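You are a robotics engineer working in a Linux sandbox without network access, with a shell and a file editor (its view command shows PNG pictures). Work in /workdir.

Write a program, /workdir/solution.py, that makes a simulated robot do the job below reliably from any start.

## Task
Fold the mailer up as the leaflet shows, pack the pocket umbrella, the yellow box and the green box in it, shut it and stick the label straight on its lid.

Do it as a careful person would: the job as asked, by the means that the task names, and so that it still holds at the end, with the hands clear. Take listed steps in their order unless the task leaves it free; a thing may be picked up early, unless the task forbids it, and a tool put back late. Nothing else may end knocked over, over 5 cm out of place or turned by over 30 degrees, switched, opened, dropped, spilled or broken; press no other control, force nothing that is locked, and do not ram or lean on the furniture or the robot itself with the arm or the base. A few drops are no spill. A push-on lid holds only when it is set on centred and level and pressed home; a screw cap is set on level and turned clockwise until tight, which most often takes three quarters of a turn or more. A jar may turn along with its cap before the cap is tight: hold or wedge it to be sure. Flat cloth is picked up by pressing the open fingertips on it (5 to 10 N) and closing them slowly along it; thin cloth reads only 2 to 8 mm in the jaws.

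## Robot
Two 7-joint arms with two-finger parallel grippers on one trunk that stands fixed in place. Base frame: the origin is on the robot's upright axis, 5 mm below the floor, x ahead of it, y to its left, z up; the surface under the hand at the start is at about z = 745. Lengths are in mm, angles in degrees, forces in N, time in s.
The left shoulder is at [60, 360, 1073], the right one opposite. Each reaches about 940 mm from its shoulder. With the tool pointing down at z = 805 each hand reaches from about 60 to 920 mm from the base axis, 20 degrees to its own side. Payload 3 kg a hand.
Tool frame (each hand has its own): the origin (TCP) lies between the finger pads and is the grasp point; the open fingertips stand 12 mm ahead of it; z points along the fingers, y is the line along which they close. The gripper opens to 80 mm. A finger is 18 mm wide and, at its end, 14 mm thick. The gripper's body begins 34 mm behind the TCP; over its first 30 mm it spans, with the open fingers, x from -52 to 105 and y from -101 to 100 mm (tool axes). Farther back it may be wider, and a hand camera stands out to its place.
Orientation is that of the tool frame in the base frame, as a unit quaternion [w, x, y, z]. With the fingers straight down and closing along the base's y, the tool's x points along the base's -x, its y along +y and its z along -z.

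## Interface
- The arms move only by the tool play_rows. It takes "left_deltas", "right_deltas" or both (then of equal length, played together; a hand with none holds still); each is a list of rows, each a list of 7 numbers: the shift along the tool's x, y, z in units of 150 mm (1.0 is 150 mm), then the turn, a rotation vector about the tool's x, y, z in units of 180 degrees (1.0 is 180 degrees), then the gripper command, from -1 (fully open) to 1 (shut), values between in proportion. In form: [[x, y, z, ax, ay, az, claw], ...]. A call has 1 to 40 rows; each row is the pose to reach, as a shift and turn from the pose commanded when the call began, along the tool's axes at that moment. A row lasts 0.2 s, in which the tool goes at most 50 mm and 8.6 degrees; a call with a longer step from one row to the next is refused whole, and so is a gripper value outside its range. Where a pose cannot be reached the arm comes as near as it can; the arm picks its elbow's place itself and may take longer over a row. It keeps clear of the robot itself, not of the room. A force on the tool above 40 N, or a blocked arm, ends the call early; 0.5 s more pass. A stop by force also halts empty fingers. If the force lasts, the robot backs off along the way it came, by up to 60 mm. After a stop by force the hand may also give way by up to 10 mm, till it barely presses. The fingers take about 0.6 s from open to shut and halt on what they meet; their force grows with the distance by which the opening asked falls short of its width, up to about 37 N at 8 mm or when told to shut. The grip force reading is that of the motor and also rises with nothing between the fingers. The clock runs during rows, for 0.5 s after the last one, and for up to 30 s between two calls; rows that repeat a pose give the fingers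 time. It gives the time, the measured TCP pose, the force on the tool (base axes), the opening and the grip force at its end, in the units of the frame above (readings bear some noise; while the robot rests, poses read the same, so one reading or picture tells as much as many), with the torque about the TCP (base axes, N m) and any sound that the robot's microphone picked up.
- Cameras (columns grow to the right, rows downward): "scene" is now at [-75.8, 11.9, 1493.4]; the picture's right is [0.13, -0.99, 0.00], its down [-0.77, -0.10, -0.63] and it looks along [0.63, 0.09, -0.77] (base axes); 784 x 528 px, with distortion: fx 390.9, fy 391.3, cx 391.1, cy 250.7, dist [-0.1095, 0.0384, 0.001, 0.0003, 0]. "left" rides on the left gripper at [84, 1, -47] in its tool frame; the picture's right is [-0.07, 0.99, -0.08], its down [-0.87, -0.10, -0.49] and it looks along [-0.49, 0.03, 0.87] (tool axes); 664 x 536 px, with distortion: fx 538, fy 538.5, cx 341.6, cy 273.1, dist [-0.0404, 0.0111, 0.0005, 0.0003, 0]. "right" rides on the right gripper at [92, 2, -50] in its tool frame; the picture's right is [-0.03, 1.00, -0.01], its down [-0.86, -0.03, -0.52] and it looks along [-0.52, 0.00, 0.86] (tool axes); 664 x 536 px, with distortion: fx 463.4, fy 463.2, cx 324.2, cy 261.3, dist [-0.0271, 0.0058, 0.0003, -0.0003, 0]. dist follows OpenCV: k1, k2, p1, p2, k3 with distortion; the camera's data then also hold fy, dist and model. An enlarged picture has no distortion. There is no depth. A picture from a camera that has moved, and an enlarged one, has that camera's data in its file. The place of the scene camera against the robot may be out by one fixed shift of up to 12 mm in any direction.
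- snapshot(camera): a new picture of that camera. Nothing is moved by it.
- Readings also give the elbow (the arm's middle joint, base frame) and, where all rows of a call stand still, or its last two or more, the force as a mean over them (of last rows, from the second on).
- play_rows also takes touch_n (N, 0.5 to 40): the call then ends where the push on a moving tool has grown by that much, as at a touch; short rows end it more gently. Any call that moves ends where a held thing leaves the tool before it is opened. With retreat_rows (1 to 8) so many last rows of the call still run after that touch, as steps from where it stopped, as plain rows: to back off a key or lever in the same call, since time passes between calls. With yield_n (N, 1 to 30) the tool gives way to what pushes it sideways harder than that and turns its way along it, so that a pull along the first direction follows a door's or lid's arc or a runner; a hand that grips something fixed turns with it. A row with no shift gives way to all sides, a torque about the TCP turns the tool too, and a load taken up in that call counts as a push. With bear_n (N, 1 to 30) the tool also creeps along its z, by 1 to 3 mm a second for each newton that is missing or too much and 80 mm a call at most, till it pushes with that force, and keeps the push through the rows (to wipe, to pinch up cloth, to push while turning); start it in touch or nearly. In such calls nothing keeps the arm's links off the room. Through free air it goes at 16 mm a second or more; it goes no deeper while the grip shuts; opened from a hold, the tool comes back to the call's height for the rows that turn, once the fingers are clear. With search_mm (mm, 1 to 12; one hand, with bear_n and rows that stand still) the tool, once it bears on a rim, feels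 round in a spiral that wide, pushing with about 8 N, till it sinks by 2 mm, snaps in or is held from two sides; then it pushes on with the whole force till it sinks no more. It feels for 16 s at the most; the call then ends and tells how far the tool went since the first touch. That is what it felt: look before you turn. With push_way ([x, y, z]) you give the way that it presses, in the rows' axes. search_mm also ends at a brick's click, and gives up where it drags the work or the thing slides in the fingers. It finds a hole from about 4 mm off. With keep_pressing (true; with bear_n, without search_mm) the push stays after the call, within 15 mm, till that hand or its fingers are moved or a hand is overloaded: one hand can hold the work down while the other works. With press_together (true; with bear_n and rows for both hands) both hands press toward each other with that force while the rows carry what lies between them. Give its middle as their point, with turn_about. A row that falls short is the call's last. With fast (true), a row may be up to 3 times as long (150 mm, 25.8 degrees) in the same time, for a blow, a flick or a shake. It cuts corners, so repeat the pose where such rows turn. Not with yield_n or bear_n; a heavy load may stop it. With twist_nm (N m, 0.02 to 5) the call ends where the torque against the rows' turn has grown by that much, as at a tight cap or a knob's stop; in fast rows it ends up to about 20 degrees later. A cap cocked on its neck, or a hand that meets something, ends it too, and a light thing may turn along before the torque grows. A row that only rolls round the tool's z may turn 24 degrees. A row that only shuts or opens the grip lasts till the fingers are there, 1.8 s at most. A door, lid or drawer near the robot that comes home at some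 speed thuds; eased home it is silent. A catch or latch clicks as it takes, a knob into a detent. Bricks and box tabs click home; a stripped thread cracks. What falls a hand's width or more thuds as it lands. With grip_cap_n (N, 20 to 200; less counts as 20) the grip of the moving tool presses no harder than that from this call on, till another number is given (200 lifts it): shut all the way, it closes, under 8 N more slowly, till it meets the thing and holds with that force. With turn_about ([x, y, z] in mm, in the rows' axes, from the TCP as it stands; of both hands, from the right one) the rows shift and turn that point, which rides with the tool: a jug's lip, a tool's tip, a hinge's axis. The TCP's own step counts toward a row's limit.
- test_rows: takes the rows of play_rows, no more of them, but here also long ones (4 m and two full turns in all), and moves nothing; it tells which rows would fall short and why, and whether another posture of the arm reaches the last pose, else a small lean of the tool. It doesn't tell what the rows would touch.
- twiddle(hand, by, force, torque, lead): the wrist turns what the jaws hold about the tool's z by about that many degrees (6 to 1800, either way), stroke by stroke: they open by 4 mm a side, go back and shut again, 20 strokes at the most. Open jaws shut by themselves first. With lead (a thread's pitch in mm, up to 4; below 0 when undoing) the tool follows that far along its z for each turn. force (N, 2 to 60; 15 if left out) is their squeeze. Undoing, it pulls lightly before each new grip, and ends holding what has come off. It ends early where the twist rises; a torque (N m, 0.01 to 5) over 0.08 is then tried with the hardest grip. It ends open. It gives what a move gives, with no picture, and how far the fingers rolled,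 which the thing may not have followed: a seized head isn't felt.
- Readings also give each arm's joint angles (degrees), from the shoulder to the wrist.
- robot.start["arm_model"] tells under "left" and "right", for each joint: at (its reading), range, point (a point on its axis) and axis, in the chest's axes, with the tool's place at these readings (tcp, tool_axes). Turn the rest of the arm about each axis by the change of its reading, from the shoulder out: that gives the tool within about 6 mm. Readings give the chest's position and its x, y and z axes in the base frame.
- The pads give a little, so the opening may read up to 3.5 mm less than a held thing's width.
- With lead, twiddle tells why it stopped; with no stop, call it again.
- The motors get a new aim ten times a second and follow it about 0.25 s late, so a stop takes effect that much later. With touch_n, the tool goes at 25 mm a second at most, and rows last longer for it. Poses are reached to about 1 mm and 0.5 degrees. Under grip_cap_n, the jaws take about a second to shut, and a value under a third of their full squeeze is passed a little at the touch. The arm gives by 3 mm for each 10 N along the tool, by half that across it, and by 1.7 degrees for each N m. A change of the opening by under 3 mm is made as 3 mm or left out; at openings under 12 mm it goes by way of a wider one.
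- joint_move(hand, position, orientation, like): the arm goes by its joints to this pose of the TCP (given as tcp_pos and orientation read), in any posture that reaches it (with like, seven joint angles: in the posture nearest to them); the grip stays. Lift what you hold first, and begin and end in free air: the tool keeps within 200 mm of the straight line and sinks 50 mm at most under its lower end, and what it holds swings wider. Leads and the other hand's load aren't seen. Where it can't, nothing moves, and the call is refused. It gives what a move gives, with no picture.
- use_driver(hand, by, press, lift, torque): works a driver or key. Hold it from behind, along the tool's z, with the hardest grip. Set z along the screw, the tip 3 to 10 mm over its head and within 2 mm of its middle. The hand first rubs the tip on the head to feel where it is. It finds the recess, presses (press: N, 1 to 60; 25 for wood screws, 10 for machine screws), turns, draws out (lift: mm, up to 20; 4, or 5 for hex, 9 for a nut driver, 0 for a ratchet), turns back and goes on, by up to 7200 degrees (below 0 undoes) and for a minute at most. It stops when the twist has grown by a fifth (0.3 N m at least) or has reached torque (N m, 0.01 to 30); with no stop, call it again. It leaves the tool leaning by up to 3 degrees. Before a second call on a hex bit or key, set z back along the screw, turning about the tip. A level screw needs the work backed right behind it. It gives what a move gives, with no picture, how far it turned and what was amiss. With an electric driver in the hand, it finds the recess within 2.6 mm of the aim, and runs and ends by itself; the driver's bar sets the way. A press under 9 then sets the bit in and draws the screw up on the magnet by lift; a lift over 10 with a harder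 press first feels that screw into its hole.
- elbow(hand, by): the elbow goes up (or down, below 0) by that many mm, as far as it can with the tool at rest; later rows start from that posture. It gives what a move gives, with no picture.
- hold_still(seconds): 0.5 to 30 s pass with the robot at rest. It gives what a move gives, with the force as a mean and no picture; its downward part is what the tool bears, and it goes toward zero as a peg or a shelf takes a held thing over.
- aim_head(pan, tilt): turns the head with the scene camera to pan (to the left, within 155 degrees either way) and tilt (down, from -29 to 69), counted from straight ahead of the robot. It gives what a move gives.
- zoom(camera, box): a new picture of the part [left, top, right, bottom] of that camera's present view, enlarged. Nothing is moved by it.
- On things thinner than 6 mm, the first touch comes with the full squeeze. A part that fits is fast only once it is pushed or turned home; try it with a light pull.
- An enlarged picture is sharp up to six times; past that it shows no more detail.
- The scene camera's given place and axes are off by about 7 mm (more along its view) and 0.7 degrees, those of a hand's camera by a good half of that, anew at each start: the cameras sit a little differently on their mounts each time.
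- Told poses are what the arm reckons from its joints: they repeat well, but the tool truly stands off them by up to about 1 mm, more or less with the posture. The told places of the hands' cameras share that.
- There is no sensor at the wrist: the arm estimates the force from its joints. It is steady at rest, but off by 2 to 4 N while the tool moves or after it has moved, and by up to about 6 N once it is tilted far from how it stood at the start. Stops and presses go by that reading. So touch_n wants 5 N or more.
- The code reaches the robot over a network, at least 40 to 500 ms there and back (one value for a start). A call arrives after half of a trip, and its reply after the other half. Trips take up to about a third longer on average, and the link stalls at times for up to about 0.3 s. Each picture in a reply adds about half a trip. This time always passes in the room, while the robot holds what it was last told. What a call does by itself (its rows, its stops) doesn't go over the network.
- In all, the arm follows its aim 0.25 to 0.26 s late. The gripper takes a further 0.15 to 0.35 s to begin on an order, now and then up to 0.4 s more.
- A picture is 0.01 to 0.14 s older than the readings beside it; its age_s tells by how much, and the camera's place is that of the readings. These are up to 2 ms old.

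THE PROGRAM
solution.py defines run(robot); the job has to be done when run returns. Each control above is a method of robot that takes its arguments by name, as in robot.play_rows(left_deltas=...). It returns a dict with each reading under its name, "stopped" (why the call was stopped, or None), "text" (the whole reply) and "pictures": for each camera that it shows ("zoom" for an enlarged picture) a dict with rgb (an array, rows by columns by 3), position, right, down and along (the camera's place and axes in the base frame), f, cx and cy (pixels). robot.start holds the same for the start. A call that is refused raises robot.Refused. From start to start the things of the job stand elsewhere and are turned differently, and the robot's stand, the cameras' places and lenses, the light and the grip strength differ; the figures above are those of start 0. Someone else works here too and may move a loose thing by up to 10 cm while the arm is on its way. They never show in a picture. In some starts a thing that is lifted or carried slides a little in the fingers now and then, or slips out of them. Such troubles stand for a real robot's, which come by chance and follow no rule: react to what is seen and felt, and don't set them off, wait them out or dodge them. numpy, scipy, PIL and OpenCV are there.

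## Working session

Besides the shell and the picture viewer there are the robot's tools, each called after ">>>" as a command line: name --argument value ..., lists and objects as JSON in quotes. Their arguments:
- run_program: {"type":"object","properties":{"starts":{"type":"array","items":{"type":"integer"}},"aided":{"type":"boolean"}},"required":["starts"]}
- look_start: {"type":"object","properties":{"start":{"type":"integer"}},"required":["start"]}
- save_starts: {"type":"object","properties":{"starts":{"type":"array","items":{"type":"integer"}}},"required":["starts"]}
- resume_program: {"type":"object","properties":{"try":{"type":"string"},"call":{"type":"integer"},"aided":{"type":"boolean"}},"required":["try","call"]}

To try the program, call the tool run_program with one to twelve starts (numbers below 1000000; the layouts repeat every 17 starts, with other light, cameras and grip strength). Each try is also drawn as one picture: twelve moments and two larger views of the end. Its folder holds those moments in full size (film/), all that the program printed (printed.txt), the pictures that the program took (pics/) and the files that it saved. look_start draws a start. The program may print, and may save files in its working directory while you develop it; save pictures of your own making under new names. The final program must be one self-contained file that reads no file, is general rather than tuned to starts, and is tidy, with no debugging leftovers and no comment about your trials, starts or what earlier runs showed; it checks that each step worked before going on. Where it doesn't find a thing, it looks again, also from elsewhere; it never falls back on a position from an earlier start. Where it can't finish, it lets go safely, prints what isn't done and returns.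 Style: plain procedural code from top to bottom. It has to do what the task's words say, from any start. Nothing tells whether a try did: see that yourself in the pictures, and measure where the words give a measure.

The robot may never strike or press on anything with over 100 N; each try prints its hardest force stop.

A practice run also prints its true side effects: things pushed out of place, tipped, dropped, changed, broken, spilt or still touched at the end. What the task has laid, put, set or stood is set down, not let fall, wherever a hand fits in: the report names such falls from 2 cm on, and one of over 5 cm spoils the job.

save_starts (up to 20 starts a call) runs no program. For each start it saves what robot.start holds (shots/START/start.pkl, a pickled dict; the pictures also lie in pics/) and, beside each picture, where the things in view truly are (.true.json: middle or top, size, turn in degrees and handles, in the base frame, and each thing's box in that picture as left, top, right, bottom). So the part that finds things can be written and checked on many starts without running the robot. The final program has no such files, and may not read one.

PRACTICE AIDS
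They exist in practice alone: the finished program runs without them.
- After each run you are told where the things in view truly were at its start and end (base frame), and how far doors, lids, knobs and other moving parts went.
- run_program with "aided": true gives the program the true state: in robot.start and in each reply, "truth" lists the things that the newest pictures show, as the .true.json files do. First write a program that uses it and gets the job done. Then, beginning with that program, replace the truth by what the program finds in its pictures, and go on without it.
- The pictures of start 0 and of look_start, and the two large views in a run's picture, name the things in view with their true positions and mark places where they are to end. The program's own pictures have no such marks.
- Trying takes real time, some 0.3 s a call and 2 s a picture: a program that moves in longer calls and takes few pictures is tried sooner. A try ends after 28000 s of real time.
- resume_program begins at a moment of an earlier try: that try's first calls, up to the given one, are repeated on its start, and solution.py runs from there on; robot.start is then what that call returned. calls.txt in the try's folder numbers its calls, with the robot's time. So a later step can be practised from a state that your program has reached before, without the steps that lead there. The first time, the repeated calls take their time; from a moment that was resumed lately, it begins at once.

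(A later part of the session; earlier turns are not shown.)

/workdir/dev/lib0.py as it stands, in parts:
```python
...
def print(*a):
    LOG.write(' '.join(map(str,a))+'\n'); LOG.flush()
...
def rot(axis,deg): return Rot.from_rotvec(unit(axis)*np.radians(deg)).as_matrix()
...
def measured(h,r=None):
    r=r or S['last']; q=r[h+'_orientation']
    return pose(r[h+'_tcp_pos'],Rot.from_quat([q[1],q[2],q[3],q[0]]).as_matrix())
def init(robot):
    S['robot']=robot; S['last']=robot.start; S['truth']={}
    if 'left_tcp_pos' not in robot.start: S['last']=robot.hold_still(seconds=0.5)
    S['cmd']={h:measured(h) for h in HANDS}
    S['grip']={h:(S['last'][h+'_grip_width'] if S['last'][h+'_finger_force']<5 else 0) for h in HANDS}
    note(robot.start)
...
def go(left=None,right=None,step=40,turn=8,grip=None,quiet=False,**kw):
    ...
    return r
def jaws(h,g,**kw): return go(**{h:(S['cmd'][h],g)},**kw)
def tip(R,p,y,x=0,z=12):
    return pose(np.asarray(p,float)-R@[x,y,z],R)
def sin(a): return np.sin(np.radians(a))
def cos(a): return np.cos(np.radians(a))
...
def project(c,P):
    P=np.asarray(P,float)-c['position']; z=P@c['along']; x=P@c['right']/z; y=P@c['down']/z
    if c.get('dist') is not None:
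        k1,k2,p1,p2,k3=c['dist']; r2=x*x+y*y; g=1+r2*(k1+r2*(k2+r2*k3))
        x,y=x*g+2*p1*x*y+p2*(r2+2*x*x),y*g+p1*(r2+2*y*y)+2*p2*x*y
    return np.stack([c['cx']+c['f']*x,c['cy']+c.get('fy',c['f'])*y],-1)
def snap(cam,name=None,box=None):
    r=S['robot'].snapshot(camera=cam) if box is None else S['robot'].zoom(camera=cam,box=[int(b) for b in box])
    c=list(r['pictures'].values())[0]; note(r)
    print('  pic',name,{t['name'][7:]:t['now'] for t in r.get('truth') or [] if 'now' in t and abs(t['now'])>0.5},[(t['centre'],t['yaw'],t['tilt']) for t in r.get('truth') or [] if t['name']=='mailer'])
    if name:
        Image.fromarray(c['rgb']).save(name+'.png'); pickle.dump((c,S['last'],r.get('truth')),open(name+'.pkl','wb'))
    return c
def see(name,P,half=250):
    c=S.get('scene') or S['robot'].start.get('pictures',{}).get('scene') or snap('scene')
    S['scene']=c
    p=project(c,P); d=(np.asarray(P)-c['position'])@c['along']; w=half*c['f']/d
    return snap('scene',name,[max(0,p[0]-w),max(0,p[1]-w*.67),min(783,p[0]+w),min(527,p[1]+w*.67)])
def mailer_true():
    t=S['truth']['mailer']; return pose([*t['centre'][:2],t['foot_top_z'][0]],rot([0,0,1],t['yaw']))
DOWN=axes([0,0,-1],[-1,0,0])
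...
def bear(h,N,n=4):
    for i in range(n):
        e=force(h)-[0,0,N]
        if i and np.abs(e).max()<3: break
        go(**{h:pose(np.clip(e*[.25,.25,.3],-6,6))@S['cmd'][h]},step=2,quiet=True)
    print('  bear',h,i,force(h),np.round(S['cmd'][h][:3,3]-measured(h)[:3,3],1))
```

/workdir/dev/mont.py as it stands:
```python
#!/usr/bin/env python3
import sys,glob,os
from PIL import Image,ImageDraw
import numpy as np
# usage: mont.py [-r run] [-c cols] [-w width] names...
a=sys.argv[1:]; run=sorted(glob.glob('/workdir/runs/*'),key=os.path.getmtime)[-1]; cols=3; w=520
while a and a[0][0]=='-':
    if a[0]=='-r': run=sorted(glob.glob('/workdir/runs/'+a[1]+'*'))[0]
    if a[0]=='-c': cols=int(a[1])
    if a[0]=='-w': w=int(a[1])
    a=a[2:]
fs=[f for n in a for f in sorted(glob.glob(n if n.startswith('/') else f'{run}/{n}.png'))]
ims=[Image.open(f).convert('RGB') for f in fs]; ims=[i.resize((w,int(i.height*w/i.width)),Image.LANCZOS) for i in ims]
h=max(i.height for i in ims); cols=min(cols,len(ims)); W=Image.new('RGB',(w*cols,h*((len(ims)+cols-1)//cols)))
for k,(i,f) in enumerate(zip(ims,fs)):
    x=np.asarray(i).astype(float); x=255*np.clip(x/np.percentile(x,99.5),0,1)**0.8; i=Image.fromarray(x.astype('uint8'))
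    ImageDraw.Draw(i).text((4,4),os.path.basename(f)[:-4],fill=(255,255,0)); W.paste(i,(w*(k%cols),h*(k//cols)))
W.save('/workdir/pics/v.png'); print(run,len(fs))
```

```bash
cd /workdir; python3 - <<'EOF'
import pickle,numpy as np
s=pickle.load(open('shots/0/start.pkl','rb'))
print(s['arm_model']['left']); print(s['arm_model']['right'])
for n in range(17):
    s=pickle.load(open(f'shots/{n}/start.pkl','rb'))
    print(n,s['chest position'],s['chest axes'][0],s['left_tcp_pos'],s['right_tcp_pos'],s['head pan, tilt'])
EOF
cat dev/rect.py
```

```text
{'at': [4.08, -19.65, 5.43, 145.1, 2.2, 54.43, 7.93], 'range': [[-164.0, 164.0], [-99.0, 99.0], [-164.0, 164.0], [6.0, 174.0], [-164.0, 164.0], [-33.0, 179.0], [-209.0, 119.0]], 'point': [[60.0, 360.0, 0.0], [60.0, 360.0, 0.0], [-46.0, 367.6, 297.6], [30.6, 354.3, 325.2], [387.2, 301.6, 169.3], [387.2, 301.6, 169.3], [474.5, 289.5, 62.4]], 'axis': [[0.0, 0.0, -1.0], [0.0711, 0.9975, 0.0], [0.3354, -0.0239, -0.9418], [0.1597, 0.9867, 0.0318], [-0.8063, 0.1118, 0.5808], [0.1377, 0.9905, 0.0005], [-0.0012, -0.0004, 1.0]], 'slides': [False, False, False, False, False, False, False], 'tcp': [474.6, 289.6, -37.6], 'tool_axes': [[-1.0, -0.0002, -0.0012], [-0.0002, 1.0, 0.0004], [0.0012, 0.0004, -1.0]]}
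{'at': [11.54, -3.26, 4.77, 132.71, 0.35, 50.56, 16.05], 'range': [[-164.0, 164.0], [-99.0, 99.0], [-164.0, 164.0], [6.0, 174.0], [-164.0, 164.0], [-33.0, 179.0], [-209.0, 119.0]], 'point': [[60.0, -360.0, 0.0], [60.0, -360.0, 0.0], [42.4, -363.6, 315.5], [121.4, -340.5, 320.2], [456.5, -243.3, 139.8], [456.5, -243.3, 139.8], [541.1, -219.0, 32.8]], 'axis': [[0.0, 0.0, 1.0], [-0.2001, 0.9798, 0.0], [-0.0558, -0.0114, 0.9984], [-0.2807, 0.9598, -0.0047], [0.7418, 0.2139, -0.6356], [-0.277, 0.9609, 0.0], [-0.0003, -0.0001, -1.0]], 'slides': [False, False, False, False, False, False, False], 'tcp': [541.0, -219.0, -67.2], 'tool_axes': [[-1.0, -0.0005, 0.0003], [-0.0005, 1.0, -0.0001], [-0.0003, -0.0001, -1.0]]}
0 [-0.0, -0.1, 1072.9] [1.0, 0.0005, 0.0] [474.6, 289.9, 1035.3] [541.2, -218.8, 1005.8] [7.7, 50.8]
1 [-0.1, -0.1, 1072.9] [1.0, 0.0001, 0.0] [530.0, 112.8, 1063.5] [508.0, -316.5, 1009.7] [-5.5, 50.1]
2 [0.0, 0.2, 1073.0] [1.0, 0.0, 0.0] [585.8, 207.4, 1006.9] [514.5, -179.2, 1073.7] [-0.8, 49.5]
3 [0.2, -0.0, 1073.1] [1.0, -0.0003, 0.0] [491.9, 282.3, 1043.9] [504.8, -169.1, 1040.3] [-1.0, 50.7]
4 [0.1, 0.0, 1073.0] [1.0, 0.0001, 0.0] [425.1, 318.3, 1085.1] [406.5, -53.4, 1047.8] [3.7, 51.1]
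5 [-0.1, 0.1, 1072.9] [1.0, -0.0005, 0.0] [569.8, 311.5, 1047.1] [580.3, -273.9, 987.5] [-6.6, 46.3]
6 [-0.1, -0.1, 1073.0] [1.0, -0.0003, 0.0] [624.3, 309.6, 1065.0] [518.6, -169.2, 1047.9] [-2.9, 50.0]
7 [0.1, -0.2, 1072.9] [1.0, -0.0001, 0.0] [537.4, 320.9, 1017.3] [502.3, -176.9, 1082.4] [2.7, 49.9]
8 [-0.2, -0.0, 1072.9] [1.0, 0.0, 0.0] [634.8, 235.3, 1038.7] [521.7, -290.7, 1051.4] [-0.6, 53.5]
9 [0.1, -0.0, 1072.9] [1.0, 0.0004, 0.0] [444.4, 263.1, 1026.1] [560.2, -141.9, 1058.6] [3.6, 51.8]
10 [-0.1, -0.1, 1072.8] [1.0, 0.0002, 0.0] [547.6, 307.4, 1089.7] [628.2, -240.6, 1007.2] [2.0, 56.0]
11 [-0.1, 0.1, 1073.0] [1.0, 0.0005, 0.0] [477.6, 472.0, 1063.5] [485.5, 10.9, 1057.3] [14.6, 54.6]
12 [-0.1, 0.1, 1072.9] [1.0, -0.0004, 0.0] [591.2, 127.5, 1015.0] [469.3, -246.9, 1000.3] [0.1, 50.5]
13 [-0.0, 0.1, 1073.0] [1.0, 0.0004, 0.0] [509.0, 193.1, 978.5] [595.6, -240.6, 1040.2] [-7.3, 44.8]
14 [0.0, -0.0, 1072.9] [1.0, 0.0002, 0.0] [525.4, 136.4, 1069.3] [533.0, -265.5, 985.3] [-4.6, 51.3]
15 [-0.0, -0.1, 1073.1] [1.0, -0.0004, 0.0] [446.9, 258.6, 997.7] [555.8, -229.5, 1069.5] [2.8, 48.3]
16 [0.1, -0.1, 1073.1] [1.0, 0.0001, 0.0] [620.6, 245.9, 1062.2] [507.8, -331.1, 1052.0] [1.9, 52.9]
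exec(open('lib0.py').read())
import cv2,glob
d=sorted(glob.glob('../runs/017*'))[0]
M=pose([429.4,-67,747],rot([0,0,1],-89.8))
outs=[]
for n,(u0,u1,v0,v1) in (('a1',(-240,20,-130,130)),('a2',(-170,20,50,310))):
    c,r,t=pickle.load(open(f'{d}/{n}.pkl','rb')); k=3.6
    U,V=np.meshgrid(np.arange(u0,u1,1/k),np.arange(v1,v0,-1/k))
    P=np.stack([U,V,U*0+3],-1)@M[:3,:3].T+M[:3,3]; p=project(c,P).astype('f4')
    im=cv2.remap(c['rgb'],p[...,0],p[...,1],cv2.INTER_CUBIC); im=np.clip(im*(255/np.percentile(im,99)),0,255).astype('u1')
    for u in range(u0,u1,10):
        for v in range(v0,v1,10): cv2.circle(im,(int((u-u0)*k),int((v1-v)*k)),2 if u%50==0 and v%50==0 else 0,(0,0,255),-1)
    for u in range(-200,1,50): cv2.putText(im,str(u),(int((u-u0)*k),12),0,.4,(0,0,255))
    for v in range(-100,301,50): cv2.putText(im,str(v),(0,int((v1-v)*k)),0,.4,(0,0,255))
    outs.append(im)
Image.fromarray(np.hstack(outs)).save('../pics/v.png')
```

```bash
cd /workdir/dev; cat > lay.py <<'EOF'
exec(open('lib0.py').read())
import cv2,json,glob,builtins
outs=[]
for n in range(17):
    s=pickle.load(open(f'../shots/{n}/start.pkl','rb')); T={}
    for f in glob.glob(f'../shots/{n}/pics/*.true.json'):
        for t in json.load(open(f))['things']: T[t['name']]=t
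    c=s['pictures']['scene']; k=.27; zt=T['mailer']['foot_top_z'][0]
    Yg,Xg=np.meshgrid(np.arange(740,-740,-1/k),np.arange(1100,130,-1/k))
    p=project(c,np.stack([Xg,Yg,Xg*0+zt],-1)).astype('f4')
    im=cv2.remap(c['rgb'],p[...,0],p[...,1],cv2.INTER_LINEAR); im=(255*np.clip(im/np.percentile(im,97),0,1)**.8).astype('u1')
    px=lambda P:(int((740-P[1])*k),int((1100-P[0])*k))
    for name,col in (('pocket umbrella',(0,0,255)),('yellow box',(255,255,0)),('green box',(0,255,0)),('label feeder',(255,0,0)),('mailer',(255,0,255))):
        if name not in T: continue
        t=T[name]; R=rot(Z,t['yaw']); pts=[px(t['centre']+R@[a*t['size'][0]/2,b*t['size'][1]/2,0]) for a,b in ((1,1),(1,-1),(-1,-1),(-1,1))]
        cv2.polylines(im,[np.array(pts)],True,col,1)
    for x in range(200,1001,200):
        for y in range(-600,601,200): cv2.circle(im,px((x,y)),2 if (x,y)==(400,0) else 1,(0,255,255),-1)
    cv2.putText(im,str(n),(4,20),0,.6,(255,255,0),2); outs.append(im)
outs+=[outs[0]*0]*3
Image.fromarray(np.vstack([np.hstack(outs[i:i+4]) for i in range(0,20,4)])).save('../pics/v.png')
EOF
python3 lay.py
```

```text
(no output)
```

View /workdir/pics/v.png

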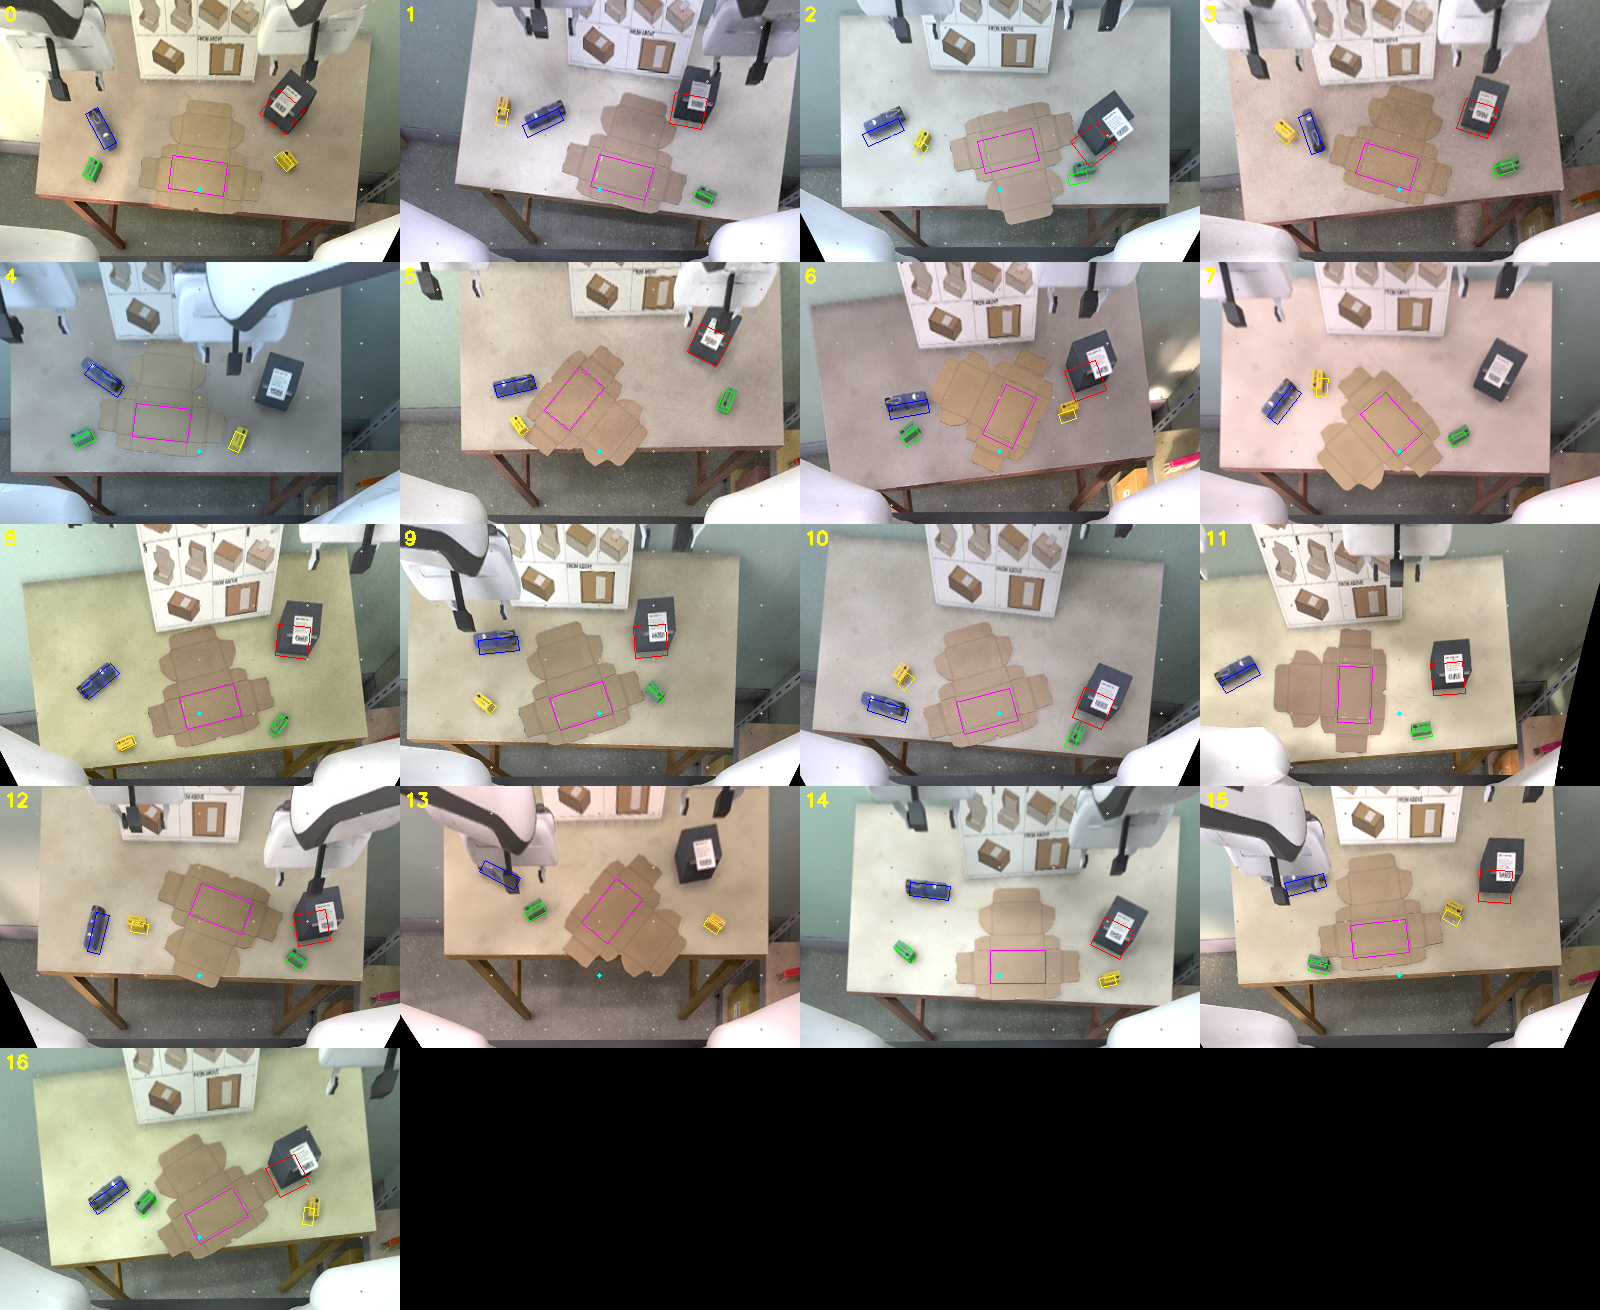

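```bash
cd /workdir/dev; ./mont.py -r 003 -c 2 -w 700 h0 h1
```

```text
/workdir/runs/003_start14 2
```

View /workdir/pics/v.png

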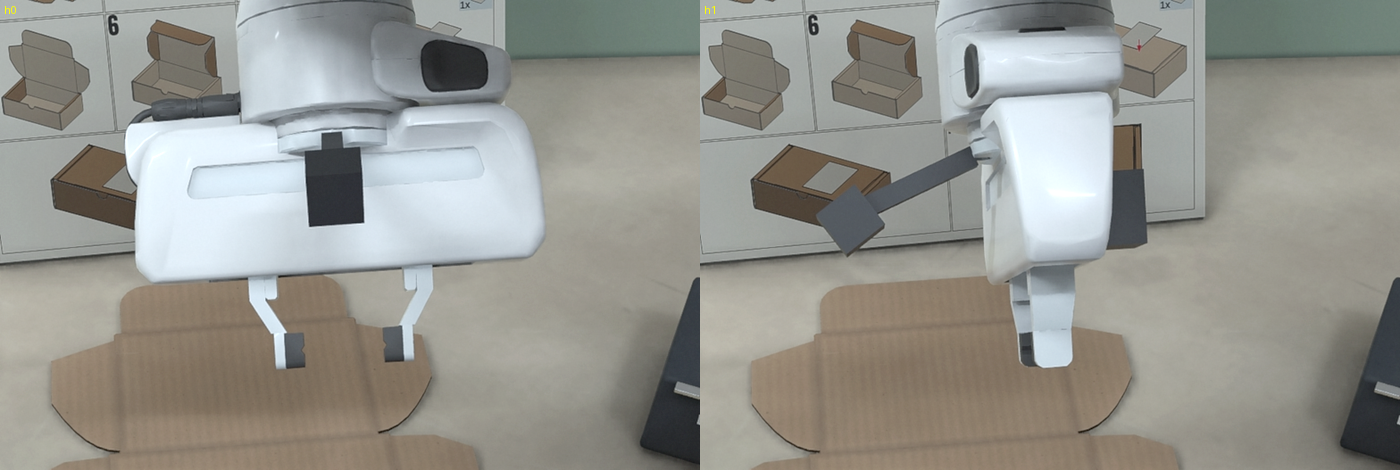

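```bash
cd /workdir/dev; cat > geo.py <<'EOF'
# offline kinematics, collision model and drawing
import numpy as np, pickle, cv2
from PIL import Image
from scipy.spatial import ConvexHull
from scipy.spatial.transform import Rotation as Rot
X,Y,Z=np.eye(3)
def unit(v): v=np.asarray(v,float); return v/np.linalg.norm(v)
def rot(axis,deg): return Rot.from_rotvec(unit(axis)*np.radians(deg)).as_matrix()
def pose(p,R=None):
    T=np.eye(4); T[:3,3]=p
    if R is not None: T[:3,:3]=R
    return T
def axes(z,x):
    z=unit(z); x=np.asarray(x,float); x=unit(x-z*(x@z)); return np.column_stack([x,np.cross(z,x),z])
def tip(R,p,y,x=0,z=12): return pose(np.asarray(p,float)-R@[x,y,z],R)
def sin(a): return np.sin(np.radians(a))
def cos(a): return np.cos(np.radians(a))
def up(T,d): return pose([0,0,d])@T
def ap(T,P): return np.asarray(P,float)@T[:3,:3].T+T[:3,3]
def about(p,axis,deg): R=rot(axis,deg); return pose(np.asarray(p,float)-R@p,R)
def between(A,B,s):
    rv=Rot.from_matrix(A[:3,:3].T@B[:3,:3]).as_rotvec()
    return pose(A[:3,3]*(1-s)+B[:3,3]*s,A[:3,:3]@Rot.from_rotvec(rv*s).as_matrix())
inv=np.linalg.inv
DOWN=axes([0,0,-1],[-1,0,0])
AM=pickle.load(open('/workdir/shots/0/start.pkl','rb'))['arm_model']
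def rod(a,t):
    K=np.array([[0,-a[2],a[1]],[a[2],0,-a[0]],[-a[1],a[0],0]]); return np.eye(3)+np.sin(t)*K+(1-np.cos(t))*K@K
def fk(h,q):
    m=AM[h]; R=np.eye(3); t=np.array([0,0,1073.]); P=[];A=[]
    for i in range(7):
        p=np.array(m['point'][i]); a=np.array(m['axis'][i]); P.append(R@p+t); A.append(R@a)
        Q=rod(a,np.radians(q[i]-m['at'][i])); t=t+R@(p-Q@p); R=R@Q
    return pose(R@m['tcp']+t,R@np.array(m['tool_axes']).T),np.array(P),np.array(A)
QREF=np.array([10,10,0,120,0,50,-45.])
def ik(h,T,q0=None,n=60,pull=0.0):
    lo,hi=np.array(AM[h]['range']).T; q=np.array(AM[h]['at'] if q0 is None else q0,float)
    for k in range(n):
        F,P,A=fk(h,q); e=np.r_[(T[:3,3]-F[:3,3])/300,Rot.from_matrix(T[:3,:3]@F[:3,:3].T).as_rotvec()]
        if np.linalg.norm(e)<1e-3 and k: break
        J=np.vstack([np.cross(A,F[:3,3]-P).T/300,A.T]); w=np.ones(7)
        for _ in range(2):
            Jw=J*w; dq=w*(Jw.T@np.linalg.solve(Jw@Jw.T+1e-3*np.eye(6),e))
            w=np.where(((q>=hi-1)&(dq>0))|((q<=lo+1)&(dq<0)),0,w)
            if w.all(): break
        dq=np.degrees(dq); q=np.clip(q+dq*min(1,15/max(1e-9,np.abs(dq).max())),lo+1,hi-1)
    return q,np.linalg.norm(e)*300
def follow(h,Ts,q=None):
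    q=np.array(AM[h]['at'] if q is None else q,float); out=[]
    for T in Ts:
        A=fk(h,q)[0]; n=int(max(np.linalg.norm(A[:3,3]-T[:3,3])/60,np.degrees(Rot.from_matrix(A[:3,:3].T@T[:3,:3]).magnitude())/12))+1
        for j in range(n): q,e=ik(h,between(A,T,(j+1)/n),q,25)
        out.append((q,e))
    return out
def margin(h,q):
    lo,hi=np.array(AM[h]['range']).T; return np.minimum(q-lo,hi-q).min()
def box(x,y,z): return [(a,b,c) for a in x for b in y for c in z]
def cyl(r,z0,z1): return [(r*cos(a),r*sin(a),z) for a in range(0,360,30) for z in (z0,z1)]
class Body:
    def __init__(s,name,pts,step=6):
        pts=np.array(pts,float); H=ConvexHull(pts); s.name=name; s.eq=np.unique(np.round(H.equations,5),axis=0); s.v=pts[H.vertices]; s.tri=pts[H.simplices]; s.n=H.equations[:,:3]
        S=[]
        for a,b,c in s.tri:
            k=int(max(np.linalg.norm(a-b),np.linalg.norm(a-c),np.linalg.norm(b-c))/step)+1
            S+=[a+(b-a)*i/k+(c-a)*j/k for i in range(k+1) for j in range(k+1-i)]
        S=np.array(S); _,ix=np.unique(np.round(S/(step*.7)),axis=0,return_index=True); s.s=np.vstack([s.v,S[ix]])
        s.c=s.v.mean(0); s.r=np.linalg.norm(s.v-s.c,axis=1).max()
    def sd(s,P): return (P@s.eq[:,:3].T+s.eq[:,3]).max(1)
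FINGER=Body('finger',box((-8,8),(0,12.5),(12,))+box((-9,9),(0,14),(9,))+box((-10.5,10.5),(0,26),(-22,-34)),3)
PARTS=[Body('body',box((-16,16),(-95,95),(-34,))+box((-19,19),(-101,101),(-42,))+box((-24,24),(-101,101),(-103,))+box((-32,32),(-30,30),(-90,-103))),
 Body('box',box((-52,-18),(-70,70),(-42,-80))),Body('cam',box((75,105),(-14,14),(-34,-64))),Body('stalk',box((30,),(-5,5),(-80,-92))+box((80,),(-5,5),(-50,-62))),
 Body('wrist',cyl(45,-100,-155)+box((-30,30),(-88,88),(-105,-135)),10),Body('link6',cyl(52,-155,-255),12)]
def hand(T,g): return [(FINGER,T@pose([0,g/2,0])),(FINGER,T@pose([0,-g/2,0],rot(Z,180)))]+[(b,T) for b in PARTS]
FORE=Body('fore',cyl(58,-50,440),25); UPPER=Body('upper',cyl(65,-60,380),25)
def arm(h,q):
    F,P,A=fk(h,q); f=lambda a,b:pose(a,axes(b-a,[.3,.5,.8]))
    return [(FORE,f(P[4],P[3])),(UPPER,f(P[3],P[0]))]
def plate(name,poly): return Body(name,[(u,v,w) for u,v in poly for w in (0,3)],4)
def rect(u0,u1,v0,v1): return [(u0,v0),(u1,v0),(u1,v1),(u0,v1)]
PAN={'base':(None,None,None,rect(-103.3,103.3,-61.6,61.6)),'front':('base',(0,-61.6),-X,rect(-100,100,-120.5,-61.6)),'back':('base',(0,61.6),X,rect(-100,100,61.6,119.6)),
 'lid':('back',(0,119.6),X,rect(-93,93,119.6,239)),'flap':('lid',(0,239),X,[(-88.5,239),(88.5,239),(88.5,270),(82,285),(66,291.5),(-66,291.5),(-82,285),(-88.5,270)])}
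for s,n in ((1,'R'),(-1,'L')):
    m=lambda P,t=1:[(s*u,t*v) for u,v in P]; ear=[(100,66),(155,66),(158.5,69.5),(158.5,103),(134,117),(100,119.5)]
    PAN['fe'+n]=('front',(s*100,0),-s*Y,m(ear,-1)); PAN['be'+n]=('back',(s*100,0),-s*Y,m(ear))
    PAN['wing'+n]=('lid',(s*91.7,0),-s*Y,m([(92,122),(102,123.5),(112,128),(120,135),(128,145),(136,158),(142,172),(142,216),(92,233)]))
    PAN['out'+n]=('base',(s*103.3,0),-s*Y,m(rect(103.3,161.3,-63.5,63.5))); PAN['top'+n]=('out'+n,(s*161.3,0),-s*Y,m(rect(161.3,168,-60,60)))
    PAN['in'+n]=('top'+n,(s*168,0),-s*Y,m([(168,-60),(225,-57),(225,57),(168,60)]))
PB={n:plate(n,p[3]) for n,p in PAN.items()}
def frames(M=np.eye(4),**a):
    F={'base':M}
    for n,(par,p,ax,_) in PAN.items():
        if par: F[n]=F[par]@about([*p,1.5],ax,a.get(n,a.get(n[:-1],0)))
    return F
def blank(M=np.eye(4),**a): return [(PB[n],T) for n,T in frames(M,**a).items()]
def dist(A,B,lim=25):
    out={}
    for a,Ta in A:
        for b,Tb in B:
            if np.linalg.norm(ap(Ta,a.c)-ap(Tb,b.c))>a.r+b.r+lim: continue
            D=inv(Tb)@Ta; d=min(b.sd(ap(D,a.s)).min(),a.sd(ap(inv(D),b.s)).min())
            if d<lim: k=a.name+'/'+b.name; out[k]=round(float(min(d,out.get(k,99))),1)
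    return out
def low(A): return min((round(float(ap(T,b.v)[:,2].min()),1),b.name) for b,T in A if b.name!='finger')
def draw(items,view=(1,1.6,-1),centre=(0,0,60),scale=1.2,size=(520,440),text=''):
    d=unit(view); r=unit(np.cross(d,Z)) if abs(d[2])<.99 else X; dn=np.cross(d,r); W,H=size
    im=np.full((H,W,3),255,'u1'); zb=np.full((H,W),1e9); idb=np.zeros((H,W),int)
    for k,(b,T) in enumerate(items):
        col=np.array((200,160,110) if b.name in PAN else (90,90,220) if b.name=='finger' else (190,190,190))
        if b.name[:2] in('fe','be','wi','fl'): col=np.array((230,120,90))
        for t,n in zip(ap(T,b.tri)-centre,b.n@T[:3,:3].T):
            if n@d>-1e-3: continue
            p=np.c_[W/2+scale*t@r,H/2+scale*t@dn]; m=np.zeros((H,W),'u1'); cv2.fillConvexPoly(m,np.round(p*8).astype('i4'),1,shift=3)
            yy,xx=np.nonzero(m); z=(n@t[0]-(n@r)*(xx-W/2)/scale-(n@dn)*(yy-H/2)/scale)/(n@d); z=np.clip(z,(t@d).min(),(t@d).max()); ok=z<zb[yy,xx]
            zb[yy[ok],xx[ok]]=z[ok]; im[yy[ok],xx[ok]]=col*(.65+.35*abs(n@unit([.3,-.5,.8]))); idb[yy[ok],xx[ok]]=k+1
    im[1:][idb[1:]!=idb[:-1]]=40; im[:,1:][idb[:,1:]!=idb[:,:-1]]=40
    if abs(d[2])<.01: y=int(H/2+scale*centre[2]); cv2.line(im,(0,y),(W,y),(0,150,0))
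    cv2.putText(im,text,(4,14),0,.45,(0,0,0)); return im
def show(ims,cols=3):
    ims=list(ims); ims+=[ims[0]*0+255]*(-len(ims)%cols)
    Image.fromarray(np.vstack([np.hstack(ims[i:i+cols]) for i in range(0,len(ims),cols)])).save('/workdir/pics/v.png')
EOF
python3 - <<'EOF'
from geo import *
print(fk('right',[25.0, 78.0, 14.2, 27.0, 5.4, 116.4, 27.7])[0].round(2)[:3,3], 'expect 596.2 14.9 842.2')
B=blank(front=90,back=90,fe=90,be=90,outL=90,topL=90,inL=90,outR=90)
Hd=hand(pose([100,-20,100],axes([0,0,-1],[0,-1,0])),60)
print(dist(Hd,B),low(Hd))
show([draw(B+Hd),draw(B+Hd,(0,1,0)),draw(B+Hd,(-1,0,0))])
EOF
```

```text
[596.43  14.64 842.13] expect 596.2 14.9 842.2
{'body/inR': 10.8, 'box/inR': 18.8} (134.0, 'body')
```

View /workdir/pics/v.png

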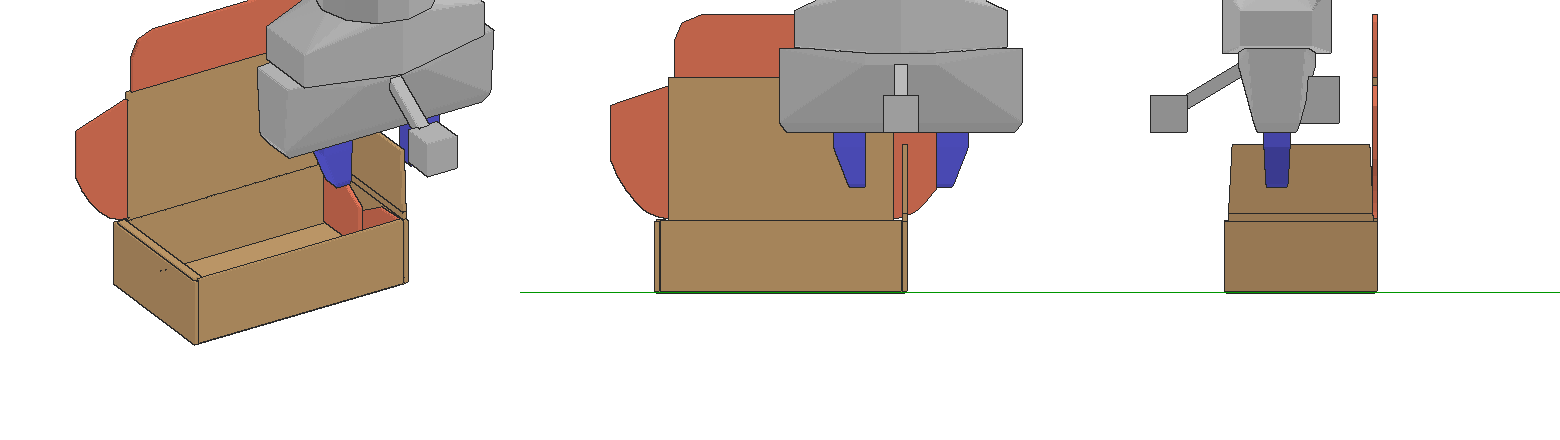

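```bash
cd /workdir; cat >> dev/lib0.py <<'EOF'
def about(p,axis,deg): R=rot(axis,deg); return pose(np.asarray(p,float)-R@p,R)
inv=np.linalg.inv
EOF
cat > dev/e12.py <<'EOF'
def run(robot):
    init(robot)
    M=mailer_true()
    RC=axes([0,0,-1],[0,-1,0])
    def cage(M,c,w): return dict(left=M@tip(RC,[-171-c,70+c,w],0),right=M@tip(RC,[171+c,70+c,w],0))
    go(**cage(M,8,40),grip=0,quiet=True); go(**cage(M,8,6),step=15,quiet=True); go(**cage(M,8,.5),step=3)
    M=M@pose([0,-25,0])
    go(**cage(M,.5,.5),step=8); go(**cage(M,5,1),quiet=True); go(**cage(M,20,100),quiet=True); see('a',M[:3,3])
    M=mailer_true(); U=-50
    def wall(a,r): return M@about([0,-61.6,1.5],-X,a)@pose([U,-61.6-r,1.5],axes(Y,-X))
    R=rot(-X,50)@axes(Y,-X)
    E=M@tip(R,[U,-120.3,0],-20,0,12-18)
    go(left=[(M@pose([0,-50,60])@inv(M)@E,40),M@pose([0,-20,0])@inv(M)@E],right=pose([450,-400,950],DOWN),quiet=True)
    go(left=E,step=8); go(left=up(E,15),step=5); see('b',M[:3,3])
    go(left=[(up(E,20),0),up(E,25),wall(50,53),wall(50,53)],step=12); see('c',M[:3,3])
    go(left=[wall(a,53) for a in range(58,131,8)]); see('d',M[:3,3])
    go(left=[wall(a,53) for a in range(122,69,-8)]); jaws('left',20); see('e',M[:3,3])
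EOF
cat dev/lib0.py dev/e12.py > solution.py
```

```text
(no output)
```

>>> run_program --starts '[14]' --aided true

```text
start 14: the program ran to its end; ended at 28 s after 18 calls; force stops 0; side effects: none; picture: runs/028_start14/film.png
truly, at the start (base frame, mm): mailer middle [429.0, -67.0, 748.0], turned -90.0 degrees; pocket umbrella middle [711.0, 260.0, 760.0], turned 83.0 degrees; mailer inside top [433.0, -67.0, 750.0], turned -90.0 degrees; yellow box middle [376.0, -401.0, 758.0], turned 104.0 degrees; green box middle [483.0, 343.0, 759.0], turned 50.0 degrees; label middle [503.0, -400.0, 822.0], turned -118.0 degrees; mailer right back ear middle [519.0, -194.0, 748.0], turned to 0.0 degrees (shut 90.0, open 0.0); label feeder middle [537.0, -418.0, 784.0], turned -118.0 degrees; mailer right inner wall middle [430.0, -264.0, 748.0], turned to 0.0 degrees (shut 90.0, open 0.0); mailer right wall top middle [430.0, -232.0, 748.0], turned to 0.0 degrees (shut 90.0, open 0.0); mailer right lid wing middle [610.0, -180.0, 748.0], turned to 0.0 degrees (shut 90.0, open 0.0); mailer right outer wall middle [430.0, -200.0, 748.0], turned to 0.0 degrees (shut 90.0, open 0.0); mailer back wall middle [520.0, -67.0, 748.0], turned to -0.0 degrees (shut 90.0, open 0.0); mailer right front ear middle [340.0, -195.0, 748.0], turned to -0.0 degrees (shut 90.0, open 0.0); mailer lid middle [609.0, -66.0, 748.0], turned to -0.0 degrees (shut 90.0, open 0.0); mailer left back ear middle [518.0, 60.0, 748.0], turned to 0.0 degrees (shut 90.0, open 0.0)
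truly, at the end (base frame, mm): mailer middle [432.0, -68.0, 748.0], turned -91.0 degrees; pocket umbrella middle [711.0, 260.0, 760.0], turned 83.0 degrees; mailer inside top [436.0, -68.0, 750.0], turned -91.0 degrees; yellow box middle [376.0, -401.0, 758.0], turned 104.0 degrees; green box middle [483.0, 343.0, 759.0], turned 50.0 degrees; label middle [504.0, -401.0, 822.0], turned -118.0 degrees; mailer front wall middle [341.0, -67.0, 748.0], turned to 0.0 degrees (shut 90.0, open 0.0); mailer left front ear middle [344.0, 61.0, 748.0], turned to 0.2 degrees (shut 90.0, open 0.0); mailer left outer wall middle [434.0, 64.0, 748.0], turned to 0.1 degrees (shut 90.0, open 0.0); mailer left wall top middle [434.0, 97.0, 748.0], turned to 0.0 degrees (shut 90.0, open 0.0); mailer right front ear middle [340.0, -194.0, 748.0], turned to -0.0 degrees (shut 90.0, open 0.0); mailer left inner wall middle [435.0, 129.0, 748.0], turned to 0.0 degrees (shut 90.0, open 0.0); label feeder middle [537.0, -419.0, 784.0], turned -118.0 degrees; mailer back wall middle [522.0, -69.0, 748.0], turned to -0.0 degrees (shut 90.0, open 0.0); mailer left back ear middle [523.0, 58.0, 748.0], turned to 0.1 degrees (shut 90.0, open 0.0); mailer right outer wall middle [430.0, -201.0, 748.0], turned to 0.1 degrees (shut 90.0, open 0.0)
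truly, parts that move: mailer right back ear turns from 90 (shut) to 0 (open) degrees: 0 at the start, 0 to 0 on the way, 0 at the end; mailer right inner wall turns from 90 (shut) to 0 (open) degrees: 0 at the start, 0 to 0 on the way, 0 at the end; mailer right wall top turns from 90 (shut) to 0 (open) degrees: 0 at the start, 0 to 0 on the way, 0 at the end; mailer right lid wing turns from 90 (shut) to 0 (open) degrees: 0 at the start, 0 to 0 on the way, 0 at the end; mailer right outer wall turns from 90 (shut) to 0 (open) degrees: 0 at the start, 0 to 0.4 on the way, 0.1 at the end; mailer back wall turns from 90 (shut) to 0 (open) degrees: -0 at the start, -0.1 to 0.8 on the way, -0 at the end; mailer right front ear turns from 90 (shut) to 0 (open) degrees: -0 at the start, -0 to -0 on the way, -0 at the end; mailer lid turns from 90 (shut) to 0 (open) degrees: -0 at the start, -0 to -0 on the way, -0 at the end
```

```bash
cd /workdir/dev; ./lg
```

```text
/workdir/runs/028_start14
  t 4.6 l [507.2, 111.9, 759.3] err [0.3 0.2] F [0.5, 0.7, -0.5] g 0.0 r [507.1, -242.6, 762.4] err [4.5 1.9] F [-2.0, 7.3, 5.8] g 0.0  
  t 6.3 l [475.2, 107.3, 759.0] err [2.9 0.3] F [1.6, 6.5, 0.0] g 0.0 r [474.2, -241.3, 758.9] err [2.9 0.3] F [1.0, -6.9, -0.5] g 0.0  
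  pic a {} [([410.0, -68.0, 748.0], -90.0, 0)]
  t 14.5 l [308.6, -17.7, 754.6] err [0.8 0.2] F [-0.9, -1.2, -2.2] g 40.0  
  t 15.8 l [309.1, -17.7, 770.2] err [0.4 0.2] F [0.7, -1.9, -3.7] g 40.0  
  pic b {'back wall': 0.8} [([417.0, -68.0, 751.0], -90.0, 2)]
  t 18.0 l [314.3, -17.9, 788.4] err [0.7 0.2] F [0.1, -1.0, -1.4] g 0.0  
  pic c {} [([432.0, -68.0, 748.0], -91.0, 0)]
  t 22.3 l [382.9, -17.4, 789.1] err [0.7 0.3] F [0.4, -1.5, -0.5] g 0.0  
  pic d {} [([432.0, -68.0, 748.0], -91.0, 0)]
  t 25.7 l [334.1, -17.8, 799.6] err [0.4 0.3] F [1.1, -0.5, -1.0] g 0.0  
  t 27.1 l [333.9, -17.9, 799.0] err [0.5 0.2] F [0.8, -0.7, -1.3] g 20.0  
  pic e {} [([432.0, -68.0, 748.0], -91.0, 0)]
```

```bash
cd /workdir; cat runs/028_start14/calls.txt | head -9 | cut -c1-60; cat > dev/e12.py <<'EOF'
def run(robot):
    init(robot)
    M=pose([410,-68,747],rot(Z,-90)); U=-50
    RC=axes([0,0,-1],[0,-1,0])
    def wall(a,r): return M@about([0,-61.6,1.5],-X,a)@pose([U,-61.6-r,1.5],axes(Y,-X))
    R=rot(-X,50)@axes(Y,-X)
    def E(h,g,d=18): return M@tip(R,[U,-120.3,h],-g/2,0,12-d),g
    H=lambda w:M@tip(RC,[-20,200,w],0)
    go(left=[(M@pose([0,-50,60])@inv(M)@E(0,40)[0],40),M@pose([0,-20,0])@inv(M)@E(0,40)[0]],right=[(H(60),80),H(20)],quiet=True)
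    go(right=H(-2),step=4,quiet=True); bear('right',14)
    go(left=E(0,40),step=8); go(left=E(25,40),step=5); see('b',M[:3,3])
    go(left=E(28,20),step=5); see('b2',M[:3,3])
    go(left=[(E(32,10)[0],0),wall(50,53),wall(50,53)],step=6); see('c',M[:3,3])
    go(right=[H(100),M@tip(RC,[200,200,200],0)],quiet=True)
    go(left=[wall(a,53) for a in range(58,131,8)]); see('d',M[:3,3])
    go(left=[wall(a,53) for a in range(122,69,-8)]); jaws('left',20); see('e',M[:3,3])
EOF
cat dev/lib0.py dev/e12.py > solution.py
```

```text
1 2.1 s play_rows
2 3.4 s play_rows
3 4.6 s play_rows
4 6.3 s play_rows
5 7.3 s play_rows
6 8.8 s play_rows
7 9.0 s zoom
8 13.1 s play_rows
9 14.5 s play_rows
```

>>> resume_program --try "028_start14" --call 6 --aided true

```text
start 14: the program ran to its end; ended at 37 s after 17 calls; force stops 0; side effects: none; picture: runs/029_start14/film.png
truly, at the start (base frame, mm): mailer middle [429.0, -67.0, 748.0], turned -90.0 degrees; pocket umbrella middle [711.0, 260.0, 760.0], turned 83.0 degrees; mailer inside top [433.0, -67.0, 750.0], turned -90.0 degrees; yellow box middle [376.0, -401.0, 758.0], turned 104.0 degrees; green box middle [483.0, 343.0, 759.0], turned 50.0 degrees; label middle [503.0, -400.0, 822.0], turned -118.0 degrees; mailer right back ear middle [519.0, -194.0, 748.0], turned to 0.0 degrees (shut 90.0, open 0.0); label feeder middle [537.0, -418.0, 784.0], turned -118.0 degrees; mailer right inner wall middle [430.0, -264.0, 748.0], turned to 0.0 degrees (shut 90.0, open 0.0); mailer right wall top middle [430.0, -232.0, 748.0], turned to 0.0 degrees (shut 90.0, open 0.0); mailer right lid wing middle [610.0, -180.0, 748.0], turned to 0.0 degrees (shut 90.0, open 0.0); mailer right outer wall middle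 [430.0, -200.0, 748.0], turned to 0.0 degrees (shut 90.0, open 0.0); mailer back wall middle [520.0, -67.0, 748.0], turned to -0.0 degrees (shut 90.0, open 0.0); mailer right front ear middle [340.0, -195.0, 748.0], turned to -0.0 degrees (shut 90.0, open 0.0); mailer lid middle [609.0, -66.0, 748.0], turned to -0.0 degrees (shut 90.0, open 0.0); mailer left back ear middle [518.0, 60.0, 748.0], turned to 0.0 degrees (shut 90.0, open 0.0)
truly, at the end (base frame, mm): mailer middle [412.0, -68.0, 748.0], turned -90.0 degrees; pocket umbrella middle [711.0, 260.0, 760.0], turned 83.0 degrees; yellow box middle [376.0, -401.0, 758.0], turned 104.0 degrees; green box middle [483.0, 343.0, 759.0], turned 50.0 degrees; label middle [504.0, -401.0, 822.0], turned -118.0 degrees; mailer front wall middle [340.0, -68.0, 775.0], turned to 67.6 degrees (shut 90.0, open 0.0); mailer left front ear middle [340.0, 59.0, 774.0], turned to 0.0 degrees (shut 90.0, open 0.0); mailer left outer wall middle [412.0, 65.0, 748.0], turned to 0.3 degrees (shut 90.0, open 0.0); mailer left wall top middle [412.0, 97.0, 748.0], turned to 0.0 degrees (shut 90.0, open 0.0); mailer left inner wall middle [412.0, 129.0, 749.0], turned to 0.0 degrees (shut 90.0, open 0.0); mailer right front ear middle [341.0, -195.0, 774.0], turned to 0.0 degrees (shut 90.0, open 0.0); mailer back wall middle [503.0, -68.0, 748.0], turned to -0.0 degrees (shut 90.0, open 0.0); mailer left back ear middle [501.0, 60.0, 748.0], turned to 0.0 degrees (shut 90.0, open 0.0); mailer right outer wall middle [413.0, -200.0, 748.0], turned to 0.2 degrees (shut 90.0, open 0.0); mailer right lid wing middle [594.0, -181.0, 748.0], turned to 0.0 degrees (shut 90.0, open 0.0); mailer right wall top middle [413.0, -233.0,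 748.0], turned to 0.0 degrees (shut 90.0, open 0.0)
truly, parts that move: mailer right back ear turns from 90 (shut) to 0 (open) degrees: 0 at the start, 0 to 0 on the way, 0 at the end; mailer right inner wall turns from 90 (shut) to 0 (open) degrees: 0 at the start, 0 to 0 on the way, 0 at the end; mailer right wall top turns from 90 (shut) to 0 (open) degrees: 0 at the start, 0 to 0 on the way, 0 at the end; mailer right lid wing turns from 90 (shut) to 0 (open) degrees: 0 at the start, 0 to 0 on the way, 0 at the end; mailer right outer wall turns from 90 (shut) to 0 (open) degrees: 0 at the start, 0 to 0.4 on the way, 0.2 at the end; mailer back wall turns from 90 (shut) to 0 (open) degrees: -0 at the start, -0.1 to 3.3 on the way, -0 at the end; mailer right front ear turns from 90 (shut) to 0 (open) degrees: -0 at the start, -0 to -0 on the way, 0 at the end; mailer lid turns from 90 (shut) to 0 (open) degrees: -0 at the start, -0 to 3.5 on the way, 0 at the end
```

```bash
cd /workdir/dev; ./lg
```

```text
/workdir/runs/029_start14
  bear right 1 [-1.6 -0.7 11.5] [-1.2 -1.4 -6.2]
  t 17.0 l [309.4, -18.0, 754.8] err [0.7 0.3] F [0.1, 0.3, -1.4] g 40.0  
  t 18.7 l [308.8, -17.5, 780.3] err [0.5 0.2] F [0.7, -1.4, -2.9] g 40.0  
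  pic None {'lid': 3.4, 'back wall': 2.5} [([411.0, -68.0, 758.0], -90.0, 6)]
  pic b {'lid': 3.4, 'back wall': 2.5} [([411.0, -68.0, 758.0], -90.0, 6)]
  t 21.4 l [301.5, -17.2, 776.4] err [1.  0.2] F [0.7, -1.1, -2.4] g 20.2  
  pic b2 {'lid': 3.2, 'back wall': 3.3} [([411.0, -68.0, 758.0], -90.0, 7)]
  t 23.9 l [311.3, -17.9, 790.6] err [3.4 0.2] F [-6.5, 0.5, 1.7] g 2.5  
  pic c {'front wall': 47.1} [([411.0, -68.0, 748.0], -90.0, 0)]
  t 31.0 l [386.6, -17.8, 792.8] err [5.6 0.5] F [5.8, 2.0, 9.3] g 2.5  
  pic d {'front wall': 129.1} [([411.0, -68.0, 748.0], -91.0, 0)]
  t 34.4 l [334.3, -18.6, 804.0] err [4.6 0.5] F [-1.0, 1.9, 11.6] g 2.5  
  t 36.1 l [334.1, -18.3, 803.7] err [4.3 0.7] F [0.5, -0.5, -0.5] g 20.5  
  pic e {'front wall': 67.6} [([412.0, -68.0, 748.0], -90.0, 0)]
```

```bash
cd /workdir; tail -4 runs/029_start14/calls.txt | cut -c1-60; python3 - <<'EOF'
s=open('dev/lib0.py').read()
s=s.replace("def jaws(h,g,**kw): return go(**{h:(S['cmd'][h],g)},**kw)","""def jaws(h,g,**kw):
    wider=g>S['grip'][h]; r=go(**{h:(S['cmd'][h],g)},**kw)
    if wider: S['cmd'][h]=measured(h)
    return r""")
open('dev/lib0.py','w').write(s)
EOF
cat > dev/e12.py <<'EOF'
def run(robot):
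    init(robot)
    M=pose([411.5,-68,747],rot(Z,-90)); U=-50
    RC=axes([0,0,-1],[0,-1,0])
    def wall(a,r): return M@about([0,-61.6,1.5],-X,a)@pose([U,-61.6-r,1.5],axes(Y,-X))
    def push(a,r): return M@tip(axes(-Z,-X),(about([0,-61.6,1.5],-X,a)@[U,-61.6-r,0,1])[:3],-15)
    H=lambda w:M@tip(RC,[-20,230,w],0)
    go(left=wall(70,50),quiet=True); jaws('left',0)
    go(left=[wall(a,50) for a in range(78,127,8)],right=[H(100),H(20)],quiet=True)
    go(right=H(-2),step=4,quiet=True); bear('right',20)
    go(left=[(S['cmd']['left'],30)]*2+[push(125,38)],turn=5); see('d',M[:3,3])
    for b in (140,150,160,170,180):
        go(left=[push(a,40) for a in range(120,b+1,10)]); see('e%d'%b,M[:3,3],150)
        go(left=[push(a,40) for a in range(b,59,-15)]); see('f%d'%b,M[:3,3],150)
        go(left=[push(a,40) for a in (80,100)],quiet=True)
EOF
cat dev/lib0.py dev/e12.py > solution.py
```

```text
20 31.2 s zoom
21 34.4 s play_rows
22 36.1 s play_rows
23 36.4 s zoom
```

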